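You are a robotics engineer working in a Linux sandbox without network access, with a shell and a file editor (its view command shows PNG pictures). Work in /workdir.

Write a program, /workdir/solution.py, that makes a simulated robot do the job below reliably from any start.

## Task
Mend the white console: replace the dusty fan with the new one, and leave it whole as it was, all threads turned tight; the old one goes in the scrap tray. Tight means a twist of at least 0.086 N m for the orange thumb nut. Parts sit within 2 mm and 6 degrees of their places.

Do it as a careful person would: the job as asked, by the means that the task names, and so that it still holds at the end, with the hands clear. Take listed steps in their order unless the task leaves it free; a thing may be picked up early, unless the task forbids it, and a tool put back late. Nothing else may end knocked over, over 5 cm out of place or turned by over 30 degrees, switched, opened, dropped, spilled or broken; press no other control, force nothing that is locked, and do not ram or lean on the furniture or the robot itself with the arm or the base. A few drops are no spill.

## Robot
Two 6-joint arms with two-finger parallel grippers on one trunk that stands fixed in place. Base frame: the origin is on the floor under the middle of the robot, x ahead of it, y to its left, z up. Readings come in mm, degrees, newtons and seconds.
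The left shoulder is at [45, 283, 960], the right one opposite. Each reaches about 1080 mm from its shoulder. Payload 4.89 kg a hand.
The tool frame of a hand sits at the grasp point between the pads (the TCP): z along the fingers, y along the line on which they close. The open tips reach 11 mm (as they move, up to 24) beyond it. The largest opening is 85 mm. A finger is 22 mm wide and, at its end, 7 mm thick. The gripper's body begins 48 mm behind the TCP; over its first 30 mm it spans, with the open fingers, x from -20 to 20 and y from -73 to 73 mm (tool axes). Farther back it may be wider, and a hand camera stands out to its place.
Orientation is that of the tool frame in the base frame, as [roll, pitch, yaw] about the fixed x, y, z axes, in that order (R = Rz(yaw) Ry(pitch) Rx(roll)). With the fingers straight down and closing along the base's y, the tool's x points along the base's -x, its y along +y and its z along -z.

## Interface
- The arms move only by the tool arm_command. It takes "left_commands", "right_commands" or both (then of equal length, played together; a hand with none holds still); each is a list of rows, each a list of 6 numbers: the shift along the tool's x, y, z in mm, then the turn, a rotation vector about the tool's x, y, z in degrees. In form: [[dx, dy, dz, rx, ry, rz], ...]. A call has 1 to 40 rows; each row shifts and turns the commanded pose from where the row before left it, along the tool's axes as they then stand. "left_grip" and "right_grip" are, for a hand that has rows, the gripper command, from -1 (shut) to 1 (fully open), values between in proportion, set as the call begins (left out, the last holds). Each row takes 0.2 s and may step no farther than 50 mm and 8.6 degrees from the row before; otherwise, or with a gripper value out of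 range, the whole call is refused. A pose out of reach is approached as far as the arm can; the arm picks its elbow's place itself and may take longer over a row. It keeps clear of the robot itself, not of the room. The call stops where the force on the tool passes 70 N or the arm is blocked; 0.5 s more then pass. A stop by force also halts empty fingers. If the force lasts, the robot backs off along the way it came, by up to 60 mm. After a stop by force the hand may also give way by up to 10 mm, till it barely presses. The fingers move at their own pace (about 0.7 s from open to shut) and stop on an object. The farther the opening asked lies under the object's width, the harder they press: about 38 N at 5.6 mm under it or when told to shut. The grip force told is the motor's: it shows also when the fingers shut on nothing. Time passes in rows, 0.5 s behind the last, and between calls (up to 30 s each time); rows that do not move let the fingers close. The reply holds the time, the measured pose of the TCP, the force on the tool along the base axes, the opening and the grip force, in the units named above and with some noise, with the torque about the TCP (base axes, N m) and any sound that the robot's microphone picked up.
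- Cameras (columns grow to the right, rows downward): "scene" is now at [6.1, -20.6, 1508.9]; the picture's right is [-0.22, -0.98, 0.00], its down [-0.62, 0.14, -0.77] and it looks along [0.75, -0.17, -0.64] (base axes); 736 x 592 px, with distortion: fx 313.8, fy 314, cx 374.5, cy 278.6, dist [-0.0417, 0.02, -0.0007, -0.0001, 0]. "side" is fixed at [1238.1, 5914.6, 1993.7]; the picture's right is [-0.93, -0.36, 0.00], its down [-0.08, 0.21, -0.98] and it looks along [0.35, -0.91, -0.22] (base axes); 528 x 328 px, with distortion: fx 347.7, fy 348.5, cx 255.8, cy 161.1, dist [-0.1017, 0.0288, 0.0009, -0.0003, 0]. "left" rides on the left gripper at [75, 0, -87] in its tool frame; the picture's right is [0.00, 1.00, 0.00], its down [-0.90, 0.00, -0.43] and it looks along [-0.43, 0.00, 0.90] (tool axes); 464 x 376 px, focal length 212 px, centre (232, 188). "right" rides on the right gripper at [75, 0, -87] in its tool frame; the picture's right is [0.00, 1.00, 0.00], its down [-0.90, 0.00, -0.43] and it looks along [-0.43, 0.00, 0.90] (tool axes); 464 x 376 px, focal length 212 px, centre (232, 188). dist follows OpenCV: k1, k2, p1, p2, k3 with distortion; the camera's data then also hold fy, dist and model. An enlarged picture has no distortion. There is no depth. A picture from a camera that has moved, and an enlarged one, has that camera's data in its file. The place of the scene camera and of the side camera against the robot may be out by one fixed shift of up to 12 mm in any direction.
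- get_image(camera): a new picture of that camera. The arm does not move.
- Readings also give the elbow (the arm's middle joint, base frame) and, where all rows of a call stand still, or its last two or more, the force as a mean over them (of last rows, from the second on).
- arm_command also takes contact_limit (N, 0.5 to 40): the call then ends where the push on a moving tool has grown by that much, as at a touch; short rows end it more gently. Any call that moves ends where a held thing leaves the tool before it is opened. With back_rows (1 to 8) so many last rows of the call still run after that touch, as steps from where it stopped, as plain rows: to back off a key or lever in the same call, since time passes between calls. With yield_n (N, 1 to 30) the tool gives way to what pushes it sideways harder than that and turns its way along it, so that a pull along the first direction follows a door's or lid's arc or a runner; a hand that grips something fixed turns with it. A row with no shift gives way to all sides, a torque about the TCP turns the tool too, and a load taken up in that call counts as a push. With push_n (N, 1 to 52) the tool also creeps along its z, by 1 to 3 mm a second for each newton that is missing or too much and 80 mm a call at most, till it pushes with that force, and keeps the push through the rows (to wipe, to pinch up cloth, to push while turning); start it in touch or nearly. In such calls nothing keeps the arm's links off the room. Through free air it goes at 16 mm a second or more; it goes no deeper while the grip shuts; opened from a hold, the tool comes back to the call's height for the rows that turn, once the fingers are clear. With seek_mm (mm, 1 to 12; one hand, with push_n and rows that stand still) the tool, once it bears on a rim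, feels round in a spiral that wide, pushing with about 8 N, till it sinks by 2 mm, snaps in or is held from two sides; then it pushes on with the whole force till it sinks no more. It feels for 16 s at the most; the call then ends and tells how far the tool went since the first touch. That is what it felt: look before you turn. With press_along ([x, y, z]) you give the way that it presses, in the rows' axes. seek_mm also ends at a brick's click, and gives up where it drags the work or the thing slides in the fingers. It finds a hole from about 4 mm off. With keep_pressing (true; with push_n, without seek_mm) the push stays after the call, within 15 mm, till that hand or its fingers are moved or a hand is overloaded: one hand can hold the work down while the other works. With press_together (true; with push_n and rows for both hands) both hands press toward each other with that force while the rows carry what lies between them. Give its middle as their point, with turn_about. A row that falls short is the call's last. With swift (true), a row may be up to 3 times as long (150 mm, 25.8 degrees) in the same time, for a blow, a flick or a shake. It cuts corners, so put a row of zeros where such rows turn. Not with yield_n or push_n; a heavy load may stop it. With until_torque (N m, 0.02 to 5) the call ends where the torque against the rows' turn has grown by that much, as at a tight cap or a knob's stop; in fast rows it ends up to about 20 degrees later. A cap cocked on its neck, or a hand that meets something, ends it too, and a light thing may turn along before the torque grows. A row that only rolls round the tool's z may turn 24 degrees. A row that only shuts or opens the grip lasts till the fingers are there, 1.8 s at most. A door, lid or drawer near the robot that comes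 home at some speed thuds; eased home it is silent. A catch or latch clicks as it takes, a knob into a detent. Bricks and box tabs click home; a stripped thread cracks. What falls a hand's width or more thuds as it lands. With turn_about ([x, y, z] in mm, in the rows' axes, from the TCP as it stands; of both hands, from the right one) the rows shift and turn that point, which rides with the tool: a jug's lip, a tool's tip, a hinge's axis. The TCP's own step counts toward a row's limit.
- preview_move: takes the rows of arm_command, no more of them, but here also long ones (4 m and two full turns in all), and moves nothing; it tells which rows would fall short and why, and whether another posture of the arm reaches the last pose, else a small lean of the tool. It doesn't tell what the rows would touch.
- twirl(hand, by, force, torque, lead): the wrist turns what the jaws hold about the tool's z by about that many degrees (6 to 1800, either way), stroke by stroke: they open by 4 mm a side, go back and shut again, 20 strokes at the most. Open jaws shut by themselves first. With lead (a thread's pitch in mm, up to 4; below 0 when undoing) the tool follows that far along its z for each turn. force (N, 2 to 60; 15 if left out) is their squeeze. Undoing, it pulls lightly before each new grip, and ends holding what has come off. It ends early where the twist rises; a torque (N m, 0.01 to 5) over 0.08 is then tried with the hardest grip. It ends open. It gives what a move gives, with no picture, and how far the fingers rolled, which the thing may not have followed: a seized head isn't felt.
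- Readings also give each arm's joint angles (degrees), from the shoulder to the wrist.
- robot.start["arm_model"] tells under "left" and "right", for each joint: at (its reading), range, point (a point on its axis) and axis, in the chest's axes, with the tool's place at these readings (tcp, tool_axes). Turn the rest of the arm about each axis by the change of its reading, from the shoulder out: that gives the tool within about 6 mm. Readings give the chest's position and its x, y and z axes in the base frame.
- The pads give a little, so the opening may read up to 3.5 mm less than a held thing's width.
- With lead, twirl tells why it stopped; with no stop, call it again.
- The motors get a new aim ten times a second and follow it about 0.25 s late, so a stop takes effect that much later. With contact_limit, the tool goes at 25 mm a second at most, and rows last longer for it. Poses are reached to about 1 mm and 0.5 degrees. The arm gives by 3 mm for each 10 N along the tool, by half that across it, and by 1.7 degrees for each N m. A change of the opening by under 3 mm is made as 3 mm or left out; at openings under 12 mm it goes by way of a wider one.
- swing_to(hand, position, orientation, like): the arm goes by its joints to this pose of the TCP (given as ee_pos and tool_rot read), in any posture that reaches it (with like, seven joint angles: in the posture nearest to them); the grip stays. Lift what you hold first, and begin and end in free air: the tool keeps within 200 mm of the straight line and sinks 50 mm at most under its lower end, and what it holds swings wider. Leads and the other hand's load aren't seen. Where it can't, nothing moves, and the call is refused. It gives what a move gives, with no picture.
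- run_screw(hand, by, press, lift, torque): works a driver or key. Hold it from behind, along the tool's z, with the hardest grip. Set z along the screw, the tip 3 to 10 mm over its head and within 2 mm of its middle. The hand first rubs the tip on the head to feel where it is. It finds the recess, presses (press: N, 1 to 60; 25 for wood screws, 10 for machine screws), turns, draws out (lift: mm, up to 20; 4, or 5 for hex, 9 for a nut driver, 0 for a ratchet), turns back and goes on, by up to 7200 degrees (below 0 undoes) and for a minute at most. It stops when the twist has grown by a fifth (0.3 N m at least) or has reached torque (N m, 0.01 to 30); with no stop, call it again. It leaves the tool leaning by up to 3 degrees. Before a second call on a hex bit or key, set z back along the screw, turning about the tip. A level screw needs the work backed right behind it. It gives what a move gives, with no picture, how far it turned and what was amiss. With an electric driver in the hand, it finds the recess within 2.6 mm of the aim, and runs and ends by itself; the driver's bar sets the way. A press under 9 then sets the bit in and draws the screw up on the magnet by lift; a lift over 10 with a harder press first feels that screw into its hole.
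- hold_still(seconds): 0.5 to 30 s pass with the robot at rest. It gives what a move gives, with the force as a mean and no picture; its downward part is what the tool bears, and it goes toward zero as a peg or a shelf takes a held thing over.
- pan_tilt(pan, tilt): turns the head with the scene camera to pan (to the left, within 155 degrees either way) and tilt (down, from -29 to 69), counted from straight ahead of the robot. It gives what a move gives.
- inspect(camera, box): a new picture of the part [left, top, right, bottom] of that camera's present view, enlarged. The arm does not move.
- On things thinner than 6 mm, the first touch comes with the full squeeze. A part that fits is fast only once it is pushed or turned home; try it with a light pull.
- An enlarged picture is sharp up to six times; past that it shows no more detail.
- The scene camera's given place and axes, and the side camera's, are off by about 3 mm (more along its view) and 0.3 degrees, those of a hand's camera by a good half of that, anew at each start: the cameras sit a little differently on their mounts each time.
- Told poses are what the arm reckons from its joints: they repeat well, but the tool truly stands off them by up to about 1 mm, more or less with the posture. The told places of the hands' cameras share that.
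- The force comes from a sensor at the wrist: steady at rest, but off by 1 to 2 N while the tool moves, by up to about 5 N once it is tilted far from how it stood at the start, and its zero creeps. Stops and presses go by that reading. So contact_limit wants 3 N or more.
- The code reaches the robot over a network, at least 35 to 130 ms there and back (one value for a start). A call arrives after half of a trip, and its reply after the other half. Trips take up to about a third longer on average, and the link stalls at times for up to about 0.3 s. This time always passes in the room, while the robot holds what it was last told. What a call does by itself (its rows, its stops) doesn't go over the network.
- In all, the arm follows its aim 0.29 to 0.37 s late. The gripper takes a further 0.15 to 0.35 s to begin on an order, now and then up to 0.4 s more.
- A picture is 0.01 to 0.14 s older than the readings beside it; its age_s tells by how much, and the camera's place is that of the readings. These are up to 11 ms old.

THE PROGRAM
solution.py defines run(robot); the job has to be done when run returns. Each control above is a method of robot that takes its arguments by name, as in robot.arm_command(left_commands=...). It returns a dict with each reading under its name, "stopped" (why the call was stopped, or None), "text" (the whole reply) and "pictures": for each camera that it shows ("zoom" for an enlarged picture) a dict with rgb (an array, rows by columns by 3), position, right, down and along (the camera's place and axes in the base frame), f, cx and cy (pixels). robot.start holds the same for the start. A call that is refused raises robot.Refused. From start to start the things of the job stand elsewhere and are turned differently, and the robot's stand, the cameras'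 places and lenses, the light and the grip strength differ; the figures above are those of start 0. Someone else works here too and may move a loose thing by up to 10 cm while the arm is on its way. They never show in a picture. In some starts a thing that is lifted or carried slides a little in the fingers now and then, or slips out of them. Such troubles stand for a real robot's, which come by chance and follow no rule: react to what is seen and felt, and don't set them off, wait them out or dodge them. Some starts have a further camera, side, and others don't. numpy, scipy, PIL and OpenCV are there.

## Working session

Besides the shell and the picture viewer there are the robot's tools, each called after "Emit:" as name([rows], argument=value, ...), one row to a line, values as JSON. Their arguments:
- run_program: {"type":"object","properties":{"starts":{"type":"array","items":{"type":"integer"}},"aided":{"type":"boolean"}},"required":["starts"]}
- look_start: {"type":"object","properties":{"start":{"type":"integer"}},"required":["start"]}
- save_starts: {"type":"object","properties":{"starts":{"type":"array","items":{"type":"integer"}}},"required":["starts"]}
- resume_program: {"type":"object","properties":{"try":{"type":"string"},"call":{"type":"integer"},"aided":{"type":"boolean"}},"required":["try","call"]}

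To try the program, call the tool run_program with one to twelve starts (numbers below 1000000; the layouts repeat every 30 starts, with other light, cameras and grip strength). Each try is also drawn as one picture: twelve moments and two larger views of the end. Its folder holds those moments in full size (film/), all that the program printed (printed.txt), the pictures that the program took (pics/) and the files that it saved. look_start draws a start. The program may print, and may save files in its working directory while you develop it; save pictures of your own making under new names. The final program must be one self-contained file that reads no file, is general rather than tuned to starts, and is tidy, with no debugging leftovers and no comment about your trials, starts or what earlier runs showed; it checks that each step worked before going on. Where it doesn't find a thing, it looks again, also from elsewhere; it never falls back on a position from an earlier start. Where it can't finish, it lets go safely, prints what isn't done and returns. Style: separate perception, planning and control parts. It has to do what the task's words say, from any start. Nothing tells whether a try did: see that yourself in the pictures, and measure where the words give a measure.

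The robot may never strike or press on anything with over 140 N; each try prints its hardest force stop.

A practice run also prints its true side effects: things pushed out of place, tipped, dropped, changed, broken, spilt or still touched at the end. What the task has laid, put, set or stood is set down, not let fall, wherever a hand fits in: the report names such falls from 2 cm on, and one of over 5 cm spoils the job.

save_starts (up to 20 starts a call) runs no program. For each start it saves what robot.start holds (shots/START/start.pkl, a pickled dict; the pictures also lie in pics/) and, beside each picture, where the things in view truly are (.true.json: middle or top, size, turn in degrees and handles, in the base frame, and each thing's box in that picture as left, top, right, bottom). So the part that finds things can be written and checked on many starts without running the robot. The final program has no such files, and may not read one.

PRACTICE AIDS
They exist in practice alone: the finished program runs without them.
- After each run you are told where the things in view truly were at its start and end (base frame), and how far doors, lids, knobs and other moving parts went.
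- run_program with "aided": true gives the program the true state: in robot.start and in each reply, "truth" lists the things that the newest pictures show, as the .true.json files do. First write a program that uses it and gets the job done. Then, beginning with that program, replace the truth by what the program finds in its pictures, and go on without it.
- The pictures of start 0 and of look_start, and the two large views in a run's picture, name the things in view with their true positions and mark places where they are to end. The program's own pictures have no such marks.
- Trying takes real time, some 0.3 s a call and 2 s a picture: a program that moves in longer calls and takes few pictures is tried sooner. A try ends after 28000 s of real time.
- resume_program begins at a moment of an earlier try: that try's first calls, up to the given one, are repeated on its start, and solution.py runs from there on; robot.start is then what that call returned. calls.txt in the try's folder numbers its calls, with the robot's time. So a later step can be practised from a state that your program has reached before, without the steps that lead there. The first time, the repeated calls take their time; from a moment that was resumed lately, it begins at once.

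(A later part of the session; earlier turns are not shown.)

```bash
cd /workdir && wc -l src/* && cat src/00_head.py src/50_arm.py
```

```text
   94 src/00_head.py
  142 src/10_shapes.py
  368 src/20_vision.py
  114 src/30_spot.py
  175 src/40_plan.py
  148 src/50_arm.py
  503 src/60_job.py
 1544 total
"""Replace the dusty fan of the white console.

From the top down the console holds a hatch, a dust filter, two thumb nuts, a wire guard and the fan,
which sits on two studs. The right hand takes these out one by one, lays them on free spots, puts the
old fan in the scrap tray, and builds the stack up again round the new fan.

Lengths are in mm and angles in degrees. A pose is a 4 x 4 matrix in the base frame.
"""
from copy import copy
from dataclasses import dataclass
from itertools import product

import cv2
import numpy as np
from scipy.spatial.transform import Rotation

UP = np.array([0.0, 0.0, 1.0])


# ======================================================================================================
# Poses
# ======================================================================================================

def pose(position=(0, 0, 0), yaw=0.0, axes=None):
    result = np.eye(4)
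    result[:3, :3] = Rotation.from_euler("z", yaw, degrees=True).as_matrix() if axes is None else axes
    result[:3, 3] = position
    return result


def twist(step):
    """The pose of a shift and a rotation vector, six numbers in all."""
    return pose(step[:3], axes=Rotation.from_rotvec(step[3:], degrees=True).as_matrix())


def untwist(frame):
    return np.r_[frame[:3, 3], Rotation.from_matrix(frame[:3, :3]).as_rotvec(degrees=True)]


def inverse(frame):
    return pose(-frame[:3, :3].T @ frame[:3, 3], axes=frame[:3, :3].T)


def carry(frame, points):
    return np.asarray(points, float) @ frame[:3, :3].T + frame[:3, 3]


def raised(frame, height):
    return pose(frame[:3, 3] + height * UP, axes=frame[:3, :3])


def at_height(frame, z):
    return raised(frame, z - frame[2, 3])


def yaw_of(frame):
    return float(np.degrees(np.arctan2(frame[1, 0], frame[0, 0])))


def tilt_of(frame):
    """How far the frame's z stands from the vertical, up or down."""
    return float(np.degrees(np.arccos(min(1.0, abs(frame[2, 2])))))


def levelled(frame):
    return pose(frame[:3, 3], yaw_of(frame))


def trued(frame, limit=2.0):
    """The pose, levelled if it is tilted by no more than a measurement may be out."""
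    return levelled(frame) if tilt_of(frame) < limit else frame


def eased(frame, limit):
    """The pose, tilted back toward the level as far as it is tilted beyond a limit."""
    excess = max(tilt_of(frame) - limit, 0)
    axis = np.cross(frame[:3, 2], UP) / np.sin(np.radians(limit + excess))
    return pose(frame[:3, 3], axes=Rotation.from_rotvec(excess * axis, degrees=True).as_matrix() @ frame[:3, :3])


def apart(a, b):
    """The distance of two poses, seen from above."""
    return float(np.linalg.norm(a[:2, 3] - b[:2, 3]))


def wrap(angle, period=360.0):
    return (angle + period / 2) % period - period / 2


def turned_near(frame, yaw, period):
    """The pose, among those that look alike every period degrees, whose yaw is nearest to the given one."""
    return frame @ pose(yaw=period * round(wrap(yaw - yaw_of(frame)) / period))


# ======================================================================================================
# Control
# ======================================================================================================

class Mishap(Exception):
    """A step went wrong in a way that another attempt may mend."""


class Blocked(Mishap):
    """The arm could not go where it was sent."""


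class Unfinished(Exception):
    """The job cannot go on."""


STILL = np.zeros(6)


class Arm:
    """One arm with its gripper and its camera."""

    def __init__(self, robot, side):
        self.robot, self.side = robot, side
        self.reach = Reach(robot.start, side)
        self.note(robot.start)
        self.first_picture = robot.start["pictures"][side]
        self.mount = inverse(self.tool) @ camera_pose(self.first_picture)
        self.camera_error, self.balance = np.eye(4), 1.0
        self.load, self.held = None, None   # the part in the fingers, and its pose in the tool's frame

    def note(self, reply):
        def reading(name):
            return np.array(reply[f"{self.side}_{name}"], float)

        axes = Rotation.from_euler("xyz", reading("tool_rot"), degrees=True).as_matrix()
        self.tool = pose(reading("ee_pos"), axes=axes)
        self.torque = reading("ft_torque")[2]
        self.width, self.wrist = float(reading("width")), reading("joint angles")[-1]
        self.stopped = reply["stopped"]

    def play(self, rows, opening=None, **options):
        """Plays rows and tells whether they ran to their end. Raises Mishap if the part in the fingers is lost."""
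        if opening is not None:
            options[f"{self.side}_grip"] = float(np.clip(2 * opening / WIDE_OPEN - 1, -1, 1))
        for first in range(0, len(rows), 40):
            options[f"{self.side}_commands"] = [[float(value) for value in row] for row in rows[first:first + 40]]
            self.note(self.robot.arm_command(**options))
            if self.stopped:
                break
        if self.load and self.width < self.load.kind.grip_width - 5:
            lost, self.load = self.load, None
            lost.place, lost.seated, lost.dropped = self.tool @ self.held, False, True
            raise Mishap(f"the {lost.name} slipped out of the fingers")
        return not self.stopped

    def move(self, *stops, opening=None):
        """Goes through the poses in free air, and comes to rest."""
        stops = [self.tool, *stops]
        rows = [row for start, end in zip(stops, stops[1:]) for row in rows_between(start, end)]
        if not self.play([*rows, STILL], opening) or np.linalg.norm((self.tool - stops[-1])[:3, 3]) > 6:
            self.play([STILL] * 3)
            raise Blocked("the arm did not get to where it was sent")

    def travel(self, target, height, opening=None):
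        """Goes up to a height, across, and down to the target."""
        if self.tool[2, 3] < height - 3:
            self.move(self.reach.drawn_in(at_height(self.tool, height), 4))
        above = self.reach.drawn_in(at_height(target, max(height, target[2, 3])), 4)
        self.untangle(above)
        self.move(above, target, opening=opening)

    def wrist_at(self, target):
        """The angle that the last joint would have at the target, if it turned the short way."""
        before, after = self.reach.outward(self.tool), self.reach.outward(target)
        swing = np.degrees(np.arctan2(np.cross(before, after)[2], before @ after))
        return self.wrist + swing + wrap(yaw_of(self.tool) - yaw_of(target))

    def untangle(self, target):
        """Rolls the hand on the spot where the turn to the target is long or would pass the wrist's stop."""
        turn = wrap(yaw_of(self.tool) - yaw_of(target))
        if abs(self.wrist_at(target)) > WRIST_STOP + 4:
            turn -= np.copysign(360, self.wrist_at(target))
        if abs(turn) > 100:
            self.roll_to(np.clip(self.wrist + turn, -WRIST_STOP, WRIST_STOP))

    def roll_to(self, wrist):
        self.play(roll_rows(wrist - self.wrist))

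    def settle(self, target, tolerance):
        """Works the last tenths of a millimetre out of the pose. The joints stick, so each try takes a run-up."""
        for _ in range(3):
            error = untwist(inverse(self.tool) @ target)
            if np.hypot(*error[:2]) < tolerance and abs(error[5]) < tolerance:
                return
            outward = self.reach.outward(self.tool)
            away = twist(np.r_[self.tool[:3, :3].T @ (3 * np.cross(UP, outward) - 3 * outward + UP), 0, 0, 1])
            self.play([untwist(away), STILL, untwist(inverse(away) @ twist(error * [0.5, 0.5, 0, 0, 0, 0.5]))])

    def advance(self, distance, limit, way=(0, 0, 1)):
        """Goes slowly along a way in the tool's axes, and tells whether a push of limit N stopped the hand."""
        count = int(abs(distance) / 2.5) + 1
        return not self.play([np.r_[way, 0, 0, 0] * distance / count] * count, contact_limit=limit)

    def creep_to(self, target):
        """Goes slowly to a pose, and tells whether it got there without a touch."""
        return self.play(rows_between(self.tool, target, 4), contact_limit=6)

    def feel(self, distance, limit=4.0):
        """Goes down slowly, or up for a distance under 0, and tells whether something stopped the hand."""
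        return self.advance(distance, limit, self.tool[:3, :3].T @ -UP)

    def feel_down_to(self, height, limit=4.0):
        return self.feel(self.tool[2, 3] - height, limit)

    def seek(self, push):
        """Feels round for the held part's way in and pushes it home. Tells whether it is guided now."""
        self.play([STILL] * 2, push_n=push, seek_mm=3)
        return "two sides" in (self.stopped or "")

    def grip(self, part):
        """Closes the fingers in two goes, so that they meet the part gently."""
        self.play([STILL], opening=part.kind.grip_width + 1.5)
        self.play([STILL], opening=0)
        if not -3.5 < self.width - part.kind.grip_width < 2:
            self.play([STILL], opening=opening_for(part.kind))
            raise Mishap(f"the fingers did not get hold of the {part.name}")
        self.load, self.held = part, squared(inverse(self.tool) @ part.place)

    def release(self, room=8.0):
        part, self.load = self.load, None
        part.place = self.tool @ self.held
        self.play([STILL], opening=part.kind.grip_width + room)

    def view_of(self, picture):
        camera = camera_pose(picture)
        view = View(picture, camera @ self.camera_error, camera @ inverse(self.mount), self.width, self.balance)
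        view.screens = [(view.tool @ self.held, self.load.kind.body)] if self.load else []
        return view

    def look(self, points=None):
        """A new picture, enlarged round the points if there are any."""
        if points is None:
            return self.view_of(self.robot.get_image(camera=self.side)["pictures"][self.side])
        box = View(self.first_picture, self.tool @ self.mount @ self.camera_error).box_round(points)
        return self.view_of(self.robot.inspect(camera=self.side, box=box)["pictures"]["zoom"])
```

```bash
cd /workdir && cat src/60_job.py
```

```text
# ======================================================================================================
# The job
# ======================================================================================================

USUAL_TOP = 818.0           # about the height of the console's top on a work bench: where the search begins
REST = (400.0, 640.0, 1150.0)   # where the left hand waits
TIGHT = 0.12                # N m; the job asks for 0.086 at least
STROKE = 2 * WRIST_STOP
THREAD_LENGTH = 4.0         # a nut takes this far over its seat
ATTEMPTS = 7


class Job:
    def __init__(self, robot):
        self.robot = robot
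        self.arm = Arm(robot, "right")
        self.console = None
        self.spots = {}
        blades = circle((0, 0), 12, 12)
        self.hatch = Part("hatch", HATCH, is_grey, box((0, 0), (60, 60), 6), raised(pose(), HATCH_SEAT), 6, 25)
        self.filter = Part("dust filter", FILTER, is_grey, box((0, 0), (40, 40), 6), raised(pose(), FILTER_SEAT), 12)
        self.guard = Part("guard", GUARD, is_grey, circle((0, 0), 4, 10), raised(pose(), GUARD_SEAT), 10)
        self.old_fan = Part("dusty fan", FAN, is_brown, blades, raised(pose(), FAN_SEAT), 25)
        self.new_fan = Part("new fan", FAN, is_blue, blades, raised(pose(), FAN_SEAT), 25)
        self.nuts = [Part(f"{which} nut", NUT, is_orange, circle((0, 0), 5, 10), rim=8, push=6)
                     for which in ("first", "second")]
        self.tray = Part("scrap tray", TRAY, is_red, box((0, 0), (48, 43), 15))
        self.stack = [self.hatch, self.filter, *self.nuts, self.guard]
        self.parts = [self.hatch, self.filter, self.guard, self.old_fan, self.new_fan, *self.nuts, self.tray]
        for part in (*self.stack, self.old_fan):
            part.seated = True

    def steps(self):
        """The job as a list of what is to be done, the method that does it, and that method's arguments."""
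        return [("find the console", self.find_console), ("look over the bench", self.survey),
                *[(f"take out the {part.name}", self.take_out, part) for part in self.stack],
                ("put the dusty fan in the scrap tray", self.scrap),
                *[(f"fit the {part.name}", self.put_in, part) for part in [self.new_fan, *self.stack[::-1]]],
                ("check the work", self.check)]

    @staticmethod
    def attempt(method, *arguments):
        for _ in range(ATTEMPTS):
            try:
                return method(*arguments)
            except Mishap as mishap:
                reason = str(mishap)
                print(f"Setback: {reason}.")
        raise Unfinished(reason)

    # ---- Getting about

    @property
    def top(self):
        return self.console[2, 3]

    def travel(self, target, opening=None):
        self.arm.travel(target, self.top + TRAVEL, opening)

    def hover(self, place, height=TRAVEL):
        """Brings the hand over a place and facing it, as near as it reaches, and opens it if it is empty."""
        place = trued(place, 12)
        distance = (self.top + height + tilt_of(place) - place[2, 3]) / place[2, 2]
        tool = self.arm.reach.leaned(place @ pose((0, 0, distance)) @ DOWN, place[:3, 3], tilt_of(place))
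        self.travel(self.arm.reach.drawn_in(tool), None if self.arm.load else WIDE_OPEN)

    def carry_over(self, place):
        """Brings the held part over a place, turned as it is to lie there."""
        self.travel(self.arm.reach.drawn_in(at_height(place @ inverse(self.arm.held), self.top + TRAVEL), 4))

    def things(self, but=None):
        """The kinds and places of the console and of what lies about it."""
        lying = [part for part in self.parts if part.place is not None and not part.seated]
        return [(CONSOLE, self.console)] + [(p.kind, p.place) for p in lying if p not in (but, self.arm.load)]

    def obstacles(self, but=None):
        return np.vstack([carry(self.console, WELL_EDGES), *[outline(*thing) for thing in self.things(but)]])

    # ---- Finding the console

    def console_guesses(self):
        """Places that look like the console, in the first pictures and then in new ones from elsewhere."""
        plane = pose((550, -150, USUAL_TOP))
        pictures = self.robot.start["pictures"]
        other = Arm(self.robot, "left")
        views = [View(pictures["scene"]), self.arm.view_of(pictures["right"]), other.view_of(pictures["left"])]
        other.travel(pose(REST) @ DOWN, REST[2])
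        for bearing in (0, 45, -45, 20):
            guesses = sorted((spot_console(view, plane, 650) for view in views), key=lambda guess: -guess[0])
            yield from (place for likeness, place in guesses if likeness > 0.35)
            station = at_height(pose(self.arm.reach.foot, bearing) @ pose((550, 0, 0)), USUAL_TOP + 220)
            self.arm.travel(station @ DOWN, station[2, 3], WIDE_OPEN)
            views = [self.arm.look(), View(self.robot.get_image(camera="scene")["pictures"]["scene"])]

    def find_console(self):
        for guess in self.console_guesses():
            outward = self.arm.reach.outward(guess)
            self.console = turned_near(guess, np.degrees(np.arctan2(outward[1], outward[0])) - 90, 180)
            self.hover(self.console @ pose((-80, 0, 0)), OVERVIEW)
            view = self.arm.look()
            likeness, place = max((spot_console(view, raised(self.console, height), 60, 2.5)
                                   for height in range(-36, 37, 12)), key=lambda guess: guess[0])
            if likeness > 0.4:
                self.console = turned_near(place, yaw_of(self.console), 180)
                self.arm.balance = white_balance(view, self.console)
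                if self.measure_console():
                    return
        raise Unfinished("the console is not to be seen")

    def measure_console(self):
        """Finds the console's exact pose and the camera's error, by a touch and by pictures from two sides."""
        self.hover(self.console, TRAVEL + 25)
        self.arm.travel(self.console @ pose((-95, 0, TRAVEL)) @ DOWN, self.top + TRAVEL + 25, 14)
        if not self.arm.feel_down_to(self.top):
            return False
        self.console = at_height(self.console, self.arm.tool[2, 3] - tip_reach(self.arm.width))
        views, places = [], []
        for turn in (180, 0):
            self.hover(self.console @ pose(yaw=turn), TRAVEL + 12)
            views.append(self.arm.look())
            guesses = [raised(self.console, height) for height in (-4, -2, 0, 2, 4)]
            found = locate(views[-1], CLOSED_CONSOLE, guesses, 12, 4, FREE, count=2)[0]
            if found.merit < CLOSED_CONSOLE.good:
                return False
            places.append(found.place)
        self.arm.camera_error, self.console = calibrate(views, places, self.top)
        return True

    def sight_console(self, view):
        """Follows the console in the little play that its cradle leaves it."""
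        fits = [fit([view], CONSOLE, self.console, LYING), *locate(view, CONSOLE, [self.console], 8, 1, LYING, count=5)]
        found = max(fits, key=lambda f: f.merit - 0.01 * apart(f.place, self.console))
        if found.merit >= CONSOLE.good:
            self.console = found.place

    # ---- Finding the other things

    def levels(self, part):
        """The heights on which a part may lie."""
        levels = [BOARD_TOP, BENCH_TOP]
        if part.seat is not None:
            levels += [BOARD_TOP + TRAY_FLOOR, part.seat[2, 3], part.seat[2, 3] + part.rim, 0.0]
        return self.top + np.unique(levels)

    def stations(self):
        offsets = (-130, 0), (-390, -50), (260, 0), (-500, 0), (-260, 90), (0, -120)
        return [self.console @ pose((x, y, 0)) for x, y in offsets]

    def floor_at(self, place):
        """The lowest and the highest level on which a fallen thing may stand at a place."""
        u, v = np.abs(carry(inverse(self.console), place[:3, 3])[:2])
        if max(u, v) < WELL_HALF:
            return self.top + FAN_SEAT, self.top
        if u < CONSOLE.half[0] and v < CONSOLE.half[1]:
            return self.top + FILTER_SEAT, self.top
        return self.top + BENCH_TOP, self.top + BOARD_TOP + 8

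    def spot(self, view, part, tilted=False):
        """The likely places of a part in a picture taken from high up."""
        below = pose(view.camera[:3, 3] + 90 * view.camera[:3, 2], yaw_of(self.console))
        fits = locate(view, part.kind, [at_height(below, level) for level in self.levels(part)], 260, 180, FREE)
        if tilted and part.kind is not NUT:
            fits += locate_tilted(view, part.kind, at_height(levelled(view.tool), self.top - 30), 120, self.floor_at)
        places = [other.place for other in self.nuts if part.kind is NUT and other is not part]
        known = len(places)
        for found in sorted(fits, key=lambda f: -f.merit):
            if (found.merit > part.kind.good - 0.2 and part.has_colour(view, found.place)
                    and all(view.pixels_apart(found.place, place) > 8 for place in places)):
                places.append(found.place)
        return places[known:]

    def survey(self):
        """Finds the new fan, the tray, and spots for the part in the hand and for those that are to come out."""
        wanted = [part for part in self.parts if part is self.arm.load or part.seated and part in self.stack]
        ground = Ground()
        for station, margin in zip(self.stations(), (8, 8, 8, 8, 4, 0)):
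            self.hover(station, OVERVIEW)
            view = self.arm.look()
            ground.add(view, self.console)
            for part in (self.new_fan, self.tray):
                if part.place is None:
                    part.place = next(iter(self.spot(view, part)), None)
            spots = parking_plan(ground, self.console, self.arm.reach, [p.kind for p in wanted], self.things(), margin)
            if spots and self.new_fan.place is not None and self.tray.place is not None:
                self.spots.update(zip(wanted, spots))
                return
        raise Unfinished("the new fan, the scrap tray or room for the parts is not to be seen")

    def examine(self, part, guess):
        """The exact place of a loose part that lies about at a guess, flat or tilted, or None."""
        views = []
        for shift in (self.arm.mount[0, 3], 0):
            try:
                self.hover(eased(guess, 30) @ pose((shift, 0, 0)))
            except Blocked:
                return None
            views.append(self.arm.look(part.kind.surround(guess, 16)))
        guesses = [at_height(levelled(guess), level) for level in self.levels(part) if abs(level - guess[2, 3]) < 15]
        guesses += [guess]
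        if part.kind is not NUT:
            guesses += [guess @ twist(np.r_[0, 0, 0, 12 * np.cos(way), 12 * np.sin(way), 0])
                        for way in np.arange(6) * np.pi / 3]
        if part.kind.period == 180:
            guesses += [guess @ pose(yaw=90)]   # the outline is square, or nearly
        fits = [found for found in locate_in_both(views, part.kind, guesses)
                if carry(found.place, part.kind.corners)[:, 2].min() > self.top + BENCH_TOP - 5]
        found = part.best_of(views[-1], sorted(fits, key=lambda f: 0.02 * min(tilt_of(f.place), 4) - f.merit))
        return None if found is None else trued(found.place)

    def guesses(self, part):
        """Where a loose part may be: where it last was, and then where it shows from high up."""
        if not part.dropped:
            yield part.place
        last = pose(part.place[:3, 3], yaw_of(self.console))
        for station in [last, *[last @ pose((x, y, 0)) for x, y in ((90, 0), (-90, 0), (0, -80), (0, 80))],
                        *self.stations()]:
            self.hover(station, OVERVIEW)
            yield from self.spot(self.arm.look(), part, tilted=True)[:2]

    def find(self, part):
        for guess in self.guesses(part):
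            guess = best_grasp(part.kind, guess, yaw_of(self.console), self.obstacles(part))
            for side in (0, 180):
                place = self.examine(part, guess @ pose(yaw=side))
                if place is not None:
                    part.place, part.dropped = turned_near(place, yaw_of(part.place), part.kind.period), False
                    return
        raise Unfinished(f"the {part.name} is not to be seen")

    def sight_in_console(self, part):
        """Looks for a part in its seat, and tells whether it is there."""
        self.hover(self.console)
        view = self.arm.look()
        self.sight_console(view)
        if part.seat is None:
            self.assign_studs(view)
        part.place = self.console @ part.seat
        if part.kind.radius < 50:
            view = self.arm.look(part.kind.surround(part.place, 8))
        found = part.best_of(view, locate(view, part.kind, [part.place], 3, 4, LYING if part.kind is NUT else FREE))
        if found is not None:
            part.place = found.place
        return found is not None

    def assign_studs(self, view):
        seats = [pose((x, y, NUT_SEAT)) for x, y in product((-STUD_PITCH, STUD_PITCH), repeat=2)]
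        seats = [seat for seat in seats if self.nuts[0].has_colour(view, self.console @ seat)]
        if len(seats) != len(self.nuts):
            raise Mishap("the two thumb nuts are not to be seen")
        for nut, seat in zip(self.nuts, seats):
            nut.seat, nut.place = seat, self.console @ seat

    # ---- Taking and laying down

    def take(self, part):
        """Gets a part into the fingers and lifts it clear, wherever it is."""
        if self.arm.load is part:
            return
        if not (part.seated and self.sight_in_console(part)):
            self.find(part)
            part.seated = apart(part.place, self.console @ part.seat) < 8
        if part.seated and part.kind is NUT:
            self.unscrew(part)
        else:
            self.close_on(part)
        self.lift()
        if tilt_of(self.arm.tool @ self.arm.held) > 3:
            self.carry_over(levelled(self.arm.tool @ self.arm.held))

    def lift(self):
        """Draws the held part gently out of what it sits in, and then up to the height for travel."""
        part = self.arm.load
        if self.arm.feel(-part.rim - 0.4 * part.push, limit=1.6 * part.push):
            self.arm.release()
            raise Mishap(f"the {part.name} is stuck")
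        part.seated = False
        height = max(self.top + TRAVEL, self.arm.tool[2, 3] + 10)
        self.arm.move(self.arm.reach.drawn_in(at_height(self.arm.tool, height), 4))

    def reach_round(self, part, grasp):
        """Brings the open fingers down on both sides of a part."""
        above = grasp @ approach_of(part.kind)
        self.travel(self.arm.reach.drawn_in(at_height(above, self.top + TRAVEL + tilt_of(above) / 2), 4),
                    opening_for(part.kind))
        if self.arm.creep_to(above):
            self.arm.settle(above, 0.45 if part.kind is NUT else 1.0)
            self.arm.advance((inverse(self.arm.tool) @ grasp)[2, 3], limit=6)
        if (inverse(self.arm.tool) @ grasp)[2, 3] > 2.5:
            raise Mishap(f"something is in the way of the fingers at the {part.name}")

    def close_on(self, part):
        place = best_grasp(part.kind, trued(part.place), yaw_of(self.console), self.obstacles(part))
        part.place = turned_near(place, yaw_of(part.place), 180) if part.kind is not NUT else place
        grasp = grasp_in_reach(part.kind, place, self.arm.reach)
        if self.arm.reach.spare(grasp) < 0:
            raise Unfinished(f"the {part.name} is out of reach")
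        self.reach_round(part, grasp)
        self.arm.grip(part)

    def measure_held(self, view=None):
        """Finds how the part sits in the fingers, and tells whether it could be made out."""
        kind = self.arm.load.kind
        if view is None or kind.radius < 50:
            view = self.arm.look(kind.surround(self.arm.tool @ self.arm.held, 8))
        found = locate_held(view.behind(), kind, view.tool @ self.arm.held)
        if found is not None:
            self.arm.held = inverse(view.tool) @ found.place
        return found is not None

    def set_down(self, tool):
        """Lowers the held part until it stands, about where the tool has this pose, and lets go of it.

        Tells whether it did.
        """
        part = self.arm.load
        self.travel(raised(tool, 30))
        if not self.arm.feel_down_to(tool[2, 3] - 14) or self.arm.tool[2, 3] > tool[2, 3] + 8:
            return False
        self.arm.release(6 if part is self.old_fan else 11)
        part.place = levelled(part.place)
        self.arm.move(self.arm.reach.drawn_in(raised(self.arm.tool, 30), 2))
        return True

    def lay_aside(self):
        """Lays the held part on its spot."""
        part = self.arm.load
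        if part not in self.spots:
            self.survey()
        spot = max((self.spots[part] @ pose(yaw=turn) for turn in (0, 180)),
                   key=lambda place: min(self.arm.reach.spare(place @ inverse(self.arm.held)), 15))
        self.carry_over(spot)
        if part.kind is not NUT:
            self.measure_held()
        if not self.set_down(spot @ inverse(self.arm.held)):
            del self.spots[part]
            raise Mishap(f"the spot for the {part.name} is not free")

    def take_out(self, part):
        self.take(part)
        self.lay_aside()

    def scrap(self):
        self.take(self.old_fan)
        self.find(self.tray)
        self.measure_held()
        tool = pose_in_tray(levelled(self.tray.place), self.arm.held, self.arm.reach, yaw_of(self.console),
                            self.obstacles())
        if tool is None:
            raise Unfinished("the scrap tray is out of reach")
        if not (self.set_down(tool) and self.fan_is_in_tray()):
            raise Mishap("the dusty fan did not come to lie on the tray's floor")

    def fan_is_in_tray(self):
        self.find(self.tray)
        self.find(self.old_fan)
        corners = carry(inverse(self.tray.place) @ self.old_fan.place, FAN.corners)
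        return (np.abs(corners) < (*TRAY.half, TRAY.height)).all()

    # ---- Fitting

    def lower_over_seat(self, part):
        """Lowers the held part over its seat until it bears, and gives the tool's height for it to be home."""
        self.carry_over(self.console @ part.seat)
        view = self.arm.look()
        if part.kind is not NUT and not self.measure_held(view):
            raise Mishap(f"the {part.name} is not to be made out in the fingers")
        self.sight_console(view)
        tool = self.console @ part.seat @ inverse(self.arm.held)
        self.arm.move(raised(tool, part.rim + 8))
        self.arm.settle(raised(tool, part.rim + 8), 0.4)
        self.arm.feel_down_to(tool[2, 3] - 6)
        return tool[2, 3]

    def push_in(self, part, home):
        """Gets the part that bears on its seat home, or a nut onto its stud, and tells whether it did."""
        if part.kind is NUT:
            return self.arm.seek(part.push) or self.arm.tool[2, 3] < home + THREAD_LENGTH + 1.5
        if self.arm.tool[2, 3] > home + 2:
            self.arm.seek(part.push)
        self.arm.feel_down_to(home - 3 - 0.4 * part.push, part.push)
        return self.arm.tool[2, 3] < home + 2

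    def put_in(self, part):
        if self.arm.load:
            self.lay_aside()    # after a setback, begin with a fresh hold
        self.take(part)
        if tilt_of(self.arm.held) > 8:
            raise Mishap(f"the {part.name} is held askew")
        if not self.push_in(part, self.lower_over_seat(part)):
            self.lift()
            raise Mishap(f"the {part.name} does not go into its place")
        if part.kind is NUT:
            self.screw_on(part)
        else:
            self.arm.release()
            part.seated = True
        if not self.sits_right(part):
            raise Mishap(f"the {part.name} does not sit right")

    def sits_right(self, part):
        if not self.sight_in_console(part):
            return False
        seat = turned_near(self.console @ part.seat, yaw_of(part.place), part.kind.period)
        return np.abs(carry(part.place, part.kind.corners) - carry(seat, part.kind.corners)).max() < 2

    # ---- The thumb nuts

    def comes_along(self):
        """Tries the nut in the fingers with a light pull."""
        before = self.arm.tool[2, 3]
        self.arm.play([[0, 0, -2.5, 0, 0, 0], STILL])
        return self.arm.tool[2, 3] > before + 1.2

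    def wind_up(self, nut, wrist):
        """Rolls the hand to an angle of its wrist, and gives the grasp at that angle for the nut in its seat."""
        self.arm.roll_to(wrist)
        return pose((self.console @ nut.seat)[:3, 3], yaw_of(self.arm.tool @ DOWN)) @ grasp_of(NUT)

    def unscrew(self, nut):
        """Ends with the nut off its thread and in the fingers."""
        self.hover(self.console @ nut.seat)
        grasp = self.wind_up(nut, WRIST_STOP)
        self.reach_round(nut, grasp)
        rise = travel_in(STROKE)
        for stroke in range(1, 15):
            self.arm.play([STILL, *roll_rows(-STROKE, -rise)], opening=0)
            if self.arm.width < NUT.grip_width - 3.5:
                raise Mishap(f"the fingers did not get hold of the {nut.name}")
            pulled = stroke * rise > THREAD_LENGTH - 1
            if pulled and self.comes_along():
                self.arm.load, self.arm.held = nut, inverse(grasp_of(NUT))
                return
            too_high = self.arm.tool[2, 3] + 2.5 * pulled - (grasp[2, 3] + min(stroke * rise, THREAD_LENGTH))
            self.arm.play([STILL, *roll_rows(STROKE, too_high)], opening=NUT.grip_width + 8)
        raise Unfinished(f"the {nut.name} does not come off")

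    def screw_on(self, nut):
        """Takes a new hold of the nut that rests on its stud, turns it down until it is tight, and lets go of it."""
        self.arm.release()
        grasp = self.wind_up(nut, -WRIST_STOP)
        nut.seated, nut.place = True, grasp @ inverse(grasp_of(NUT))
        self.arm.move(raised(grasp, THREAD_LENGTH))
        self.arm.settle(raised(grasp, THREAD_LENGTH), 0.45)
        self.arm.grip(nut)
        self.arm.feel(6)
        self.arm.play([[0, 0, 1, 0, 0, 0]])
        self.arm.load = None
        to_go = THREAD_LENGTH
        for _ in range(14):
            start = self.arm.wrist
            ran_free = self.arm.play([STILL, *roll_rows(WRIST_STOP - start, travel_in(STROKE))], opening=0,
                                     until_torque=TIGHT / 2)
            to_go = max(to_go - travel_in(self.arm.wrist - start), 0)
            too_high = self.arm.tool[2, 3] - grasp[2, 3] - to_go
            self.arm.play([STILL, *roll_rows(-WRIST_STOP - self.arm.wrist, too_high)], opening=NUT.grip_width + 8)
            if not ran_free and self.tighten():
                if to_go > 2:
                    raise Mishap(f"the {nut.name} binds on its thread")
                return
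        raise Mishap(f"the {nut.name} does not get tight")

    def tighten(self):
        """Turns the nut in small steps, and tells whether the twist rose to what is wanted.

        The twist is read with the hand at rest, when it is no more than what the thread holds.
        """
        self.arm.play([STILL] * 4)
        zero, twists = self.arm.torque, [0.0, 0.0]
        self.arm.play([STILL], opening=0)
        while min(twists[-2:]) < TIGHT and len(twists) < (40 if max(twists) > TIGHT / 3 else 14):
            self.arm.play([*roll_rows(3 if twists[-1] > 0.8 * TIGHT else 6), STILL, STILL])
            twists.append(self.arm.torque - zero)
        self.arm.play([STILL], opening=NUT.grip_width + 8)
        return min(twists[-2:]) >= TIGHT

    # ---- The end

    def check(self):
        if self.arm.load is self.old_fan or not self.fan_is_in_tray():
            self.scrap()
        if self.arm.load or not self.sits_right(self.hatch):
            self.put_in(self.hatch)

    def let_go(self):
        """Lays down what the hand may hold, and lifts the hand clear."""
        if self.arm.load:
            self.lay_aside()
        self.arm.move(self.arm.reach.drawn_in(at_height(self.arm.tool, USUAL_TOP + OVERVIEW + 40)))


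def run(robot):
    job = Job(robot)
    steps = job.steps()
    try:
        while steps:
            job.attempt(*steps[0][1:])
            del steps[0]
    except (Unfinished, robot.Refused) as trouble:
        print(f"Stopped: {trouble}. Not done: {'; '.join(name for name, *_ in steps)}.")
    try:
        job.attempt(job.let_go)
    except (Unfinished, robot.Refused) as trouble:
        print(f"The hand is not clear: {trouble}.")
```

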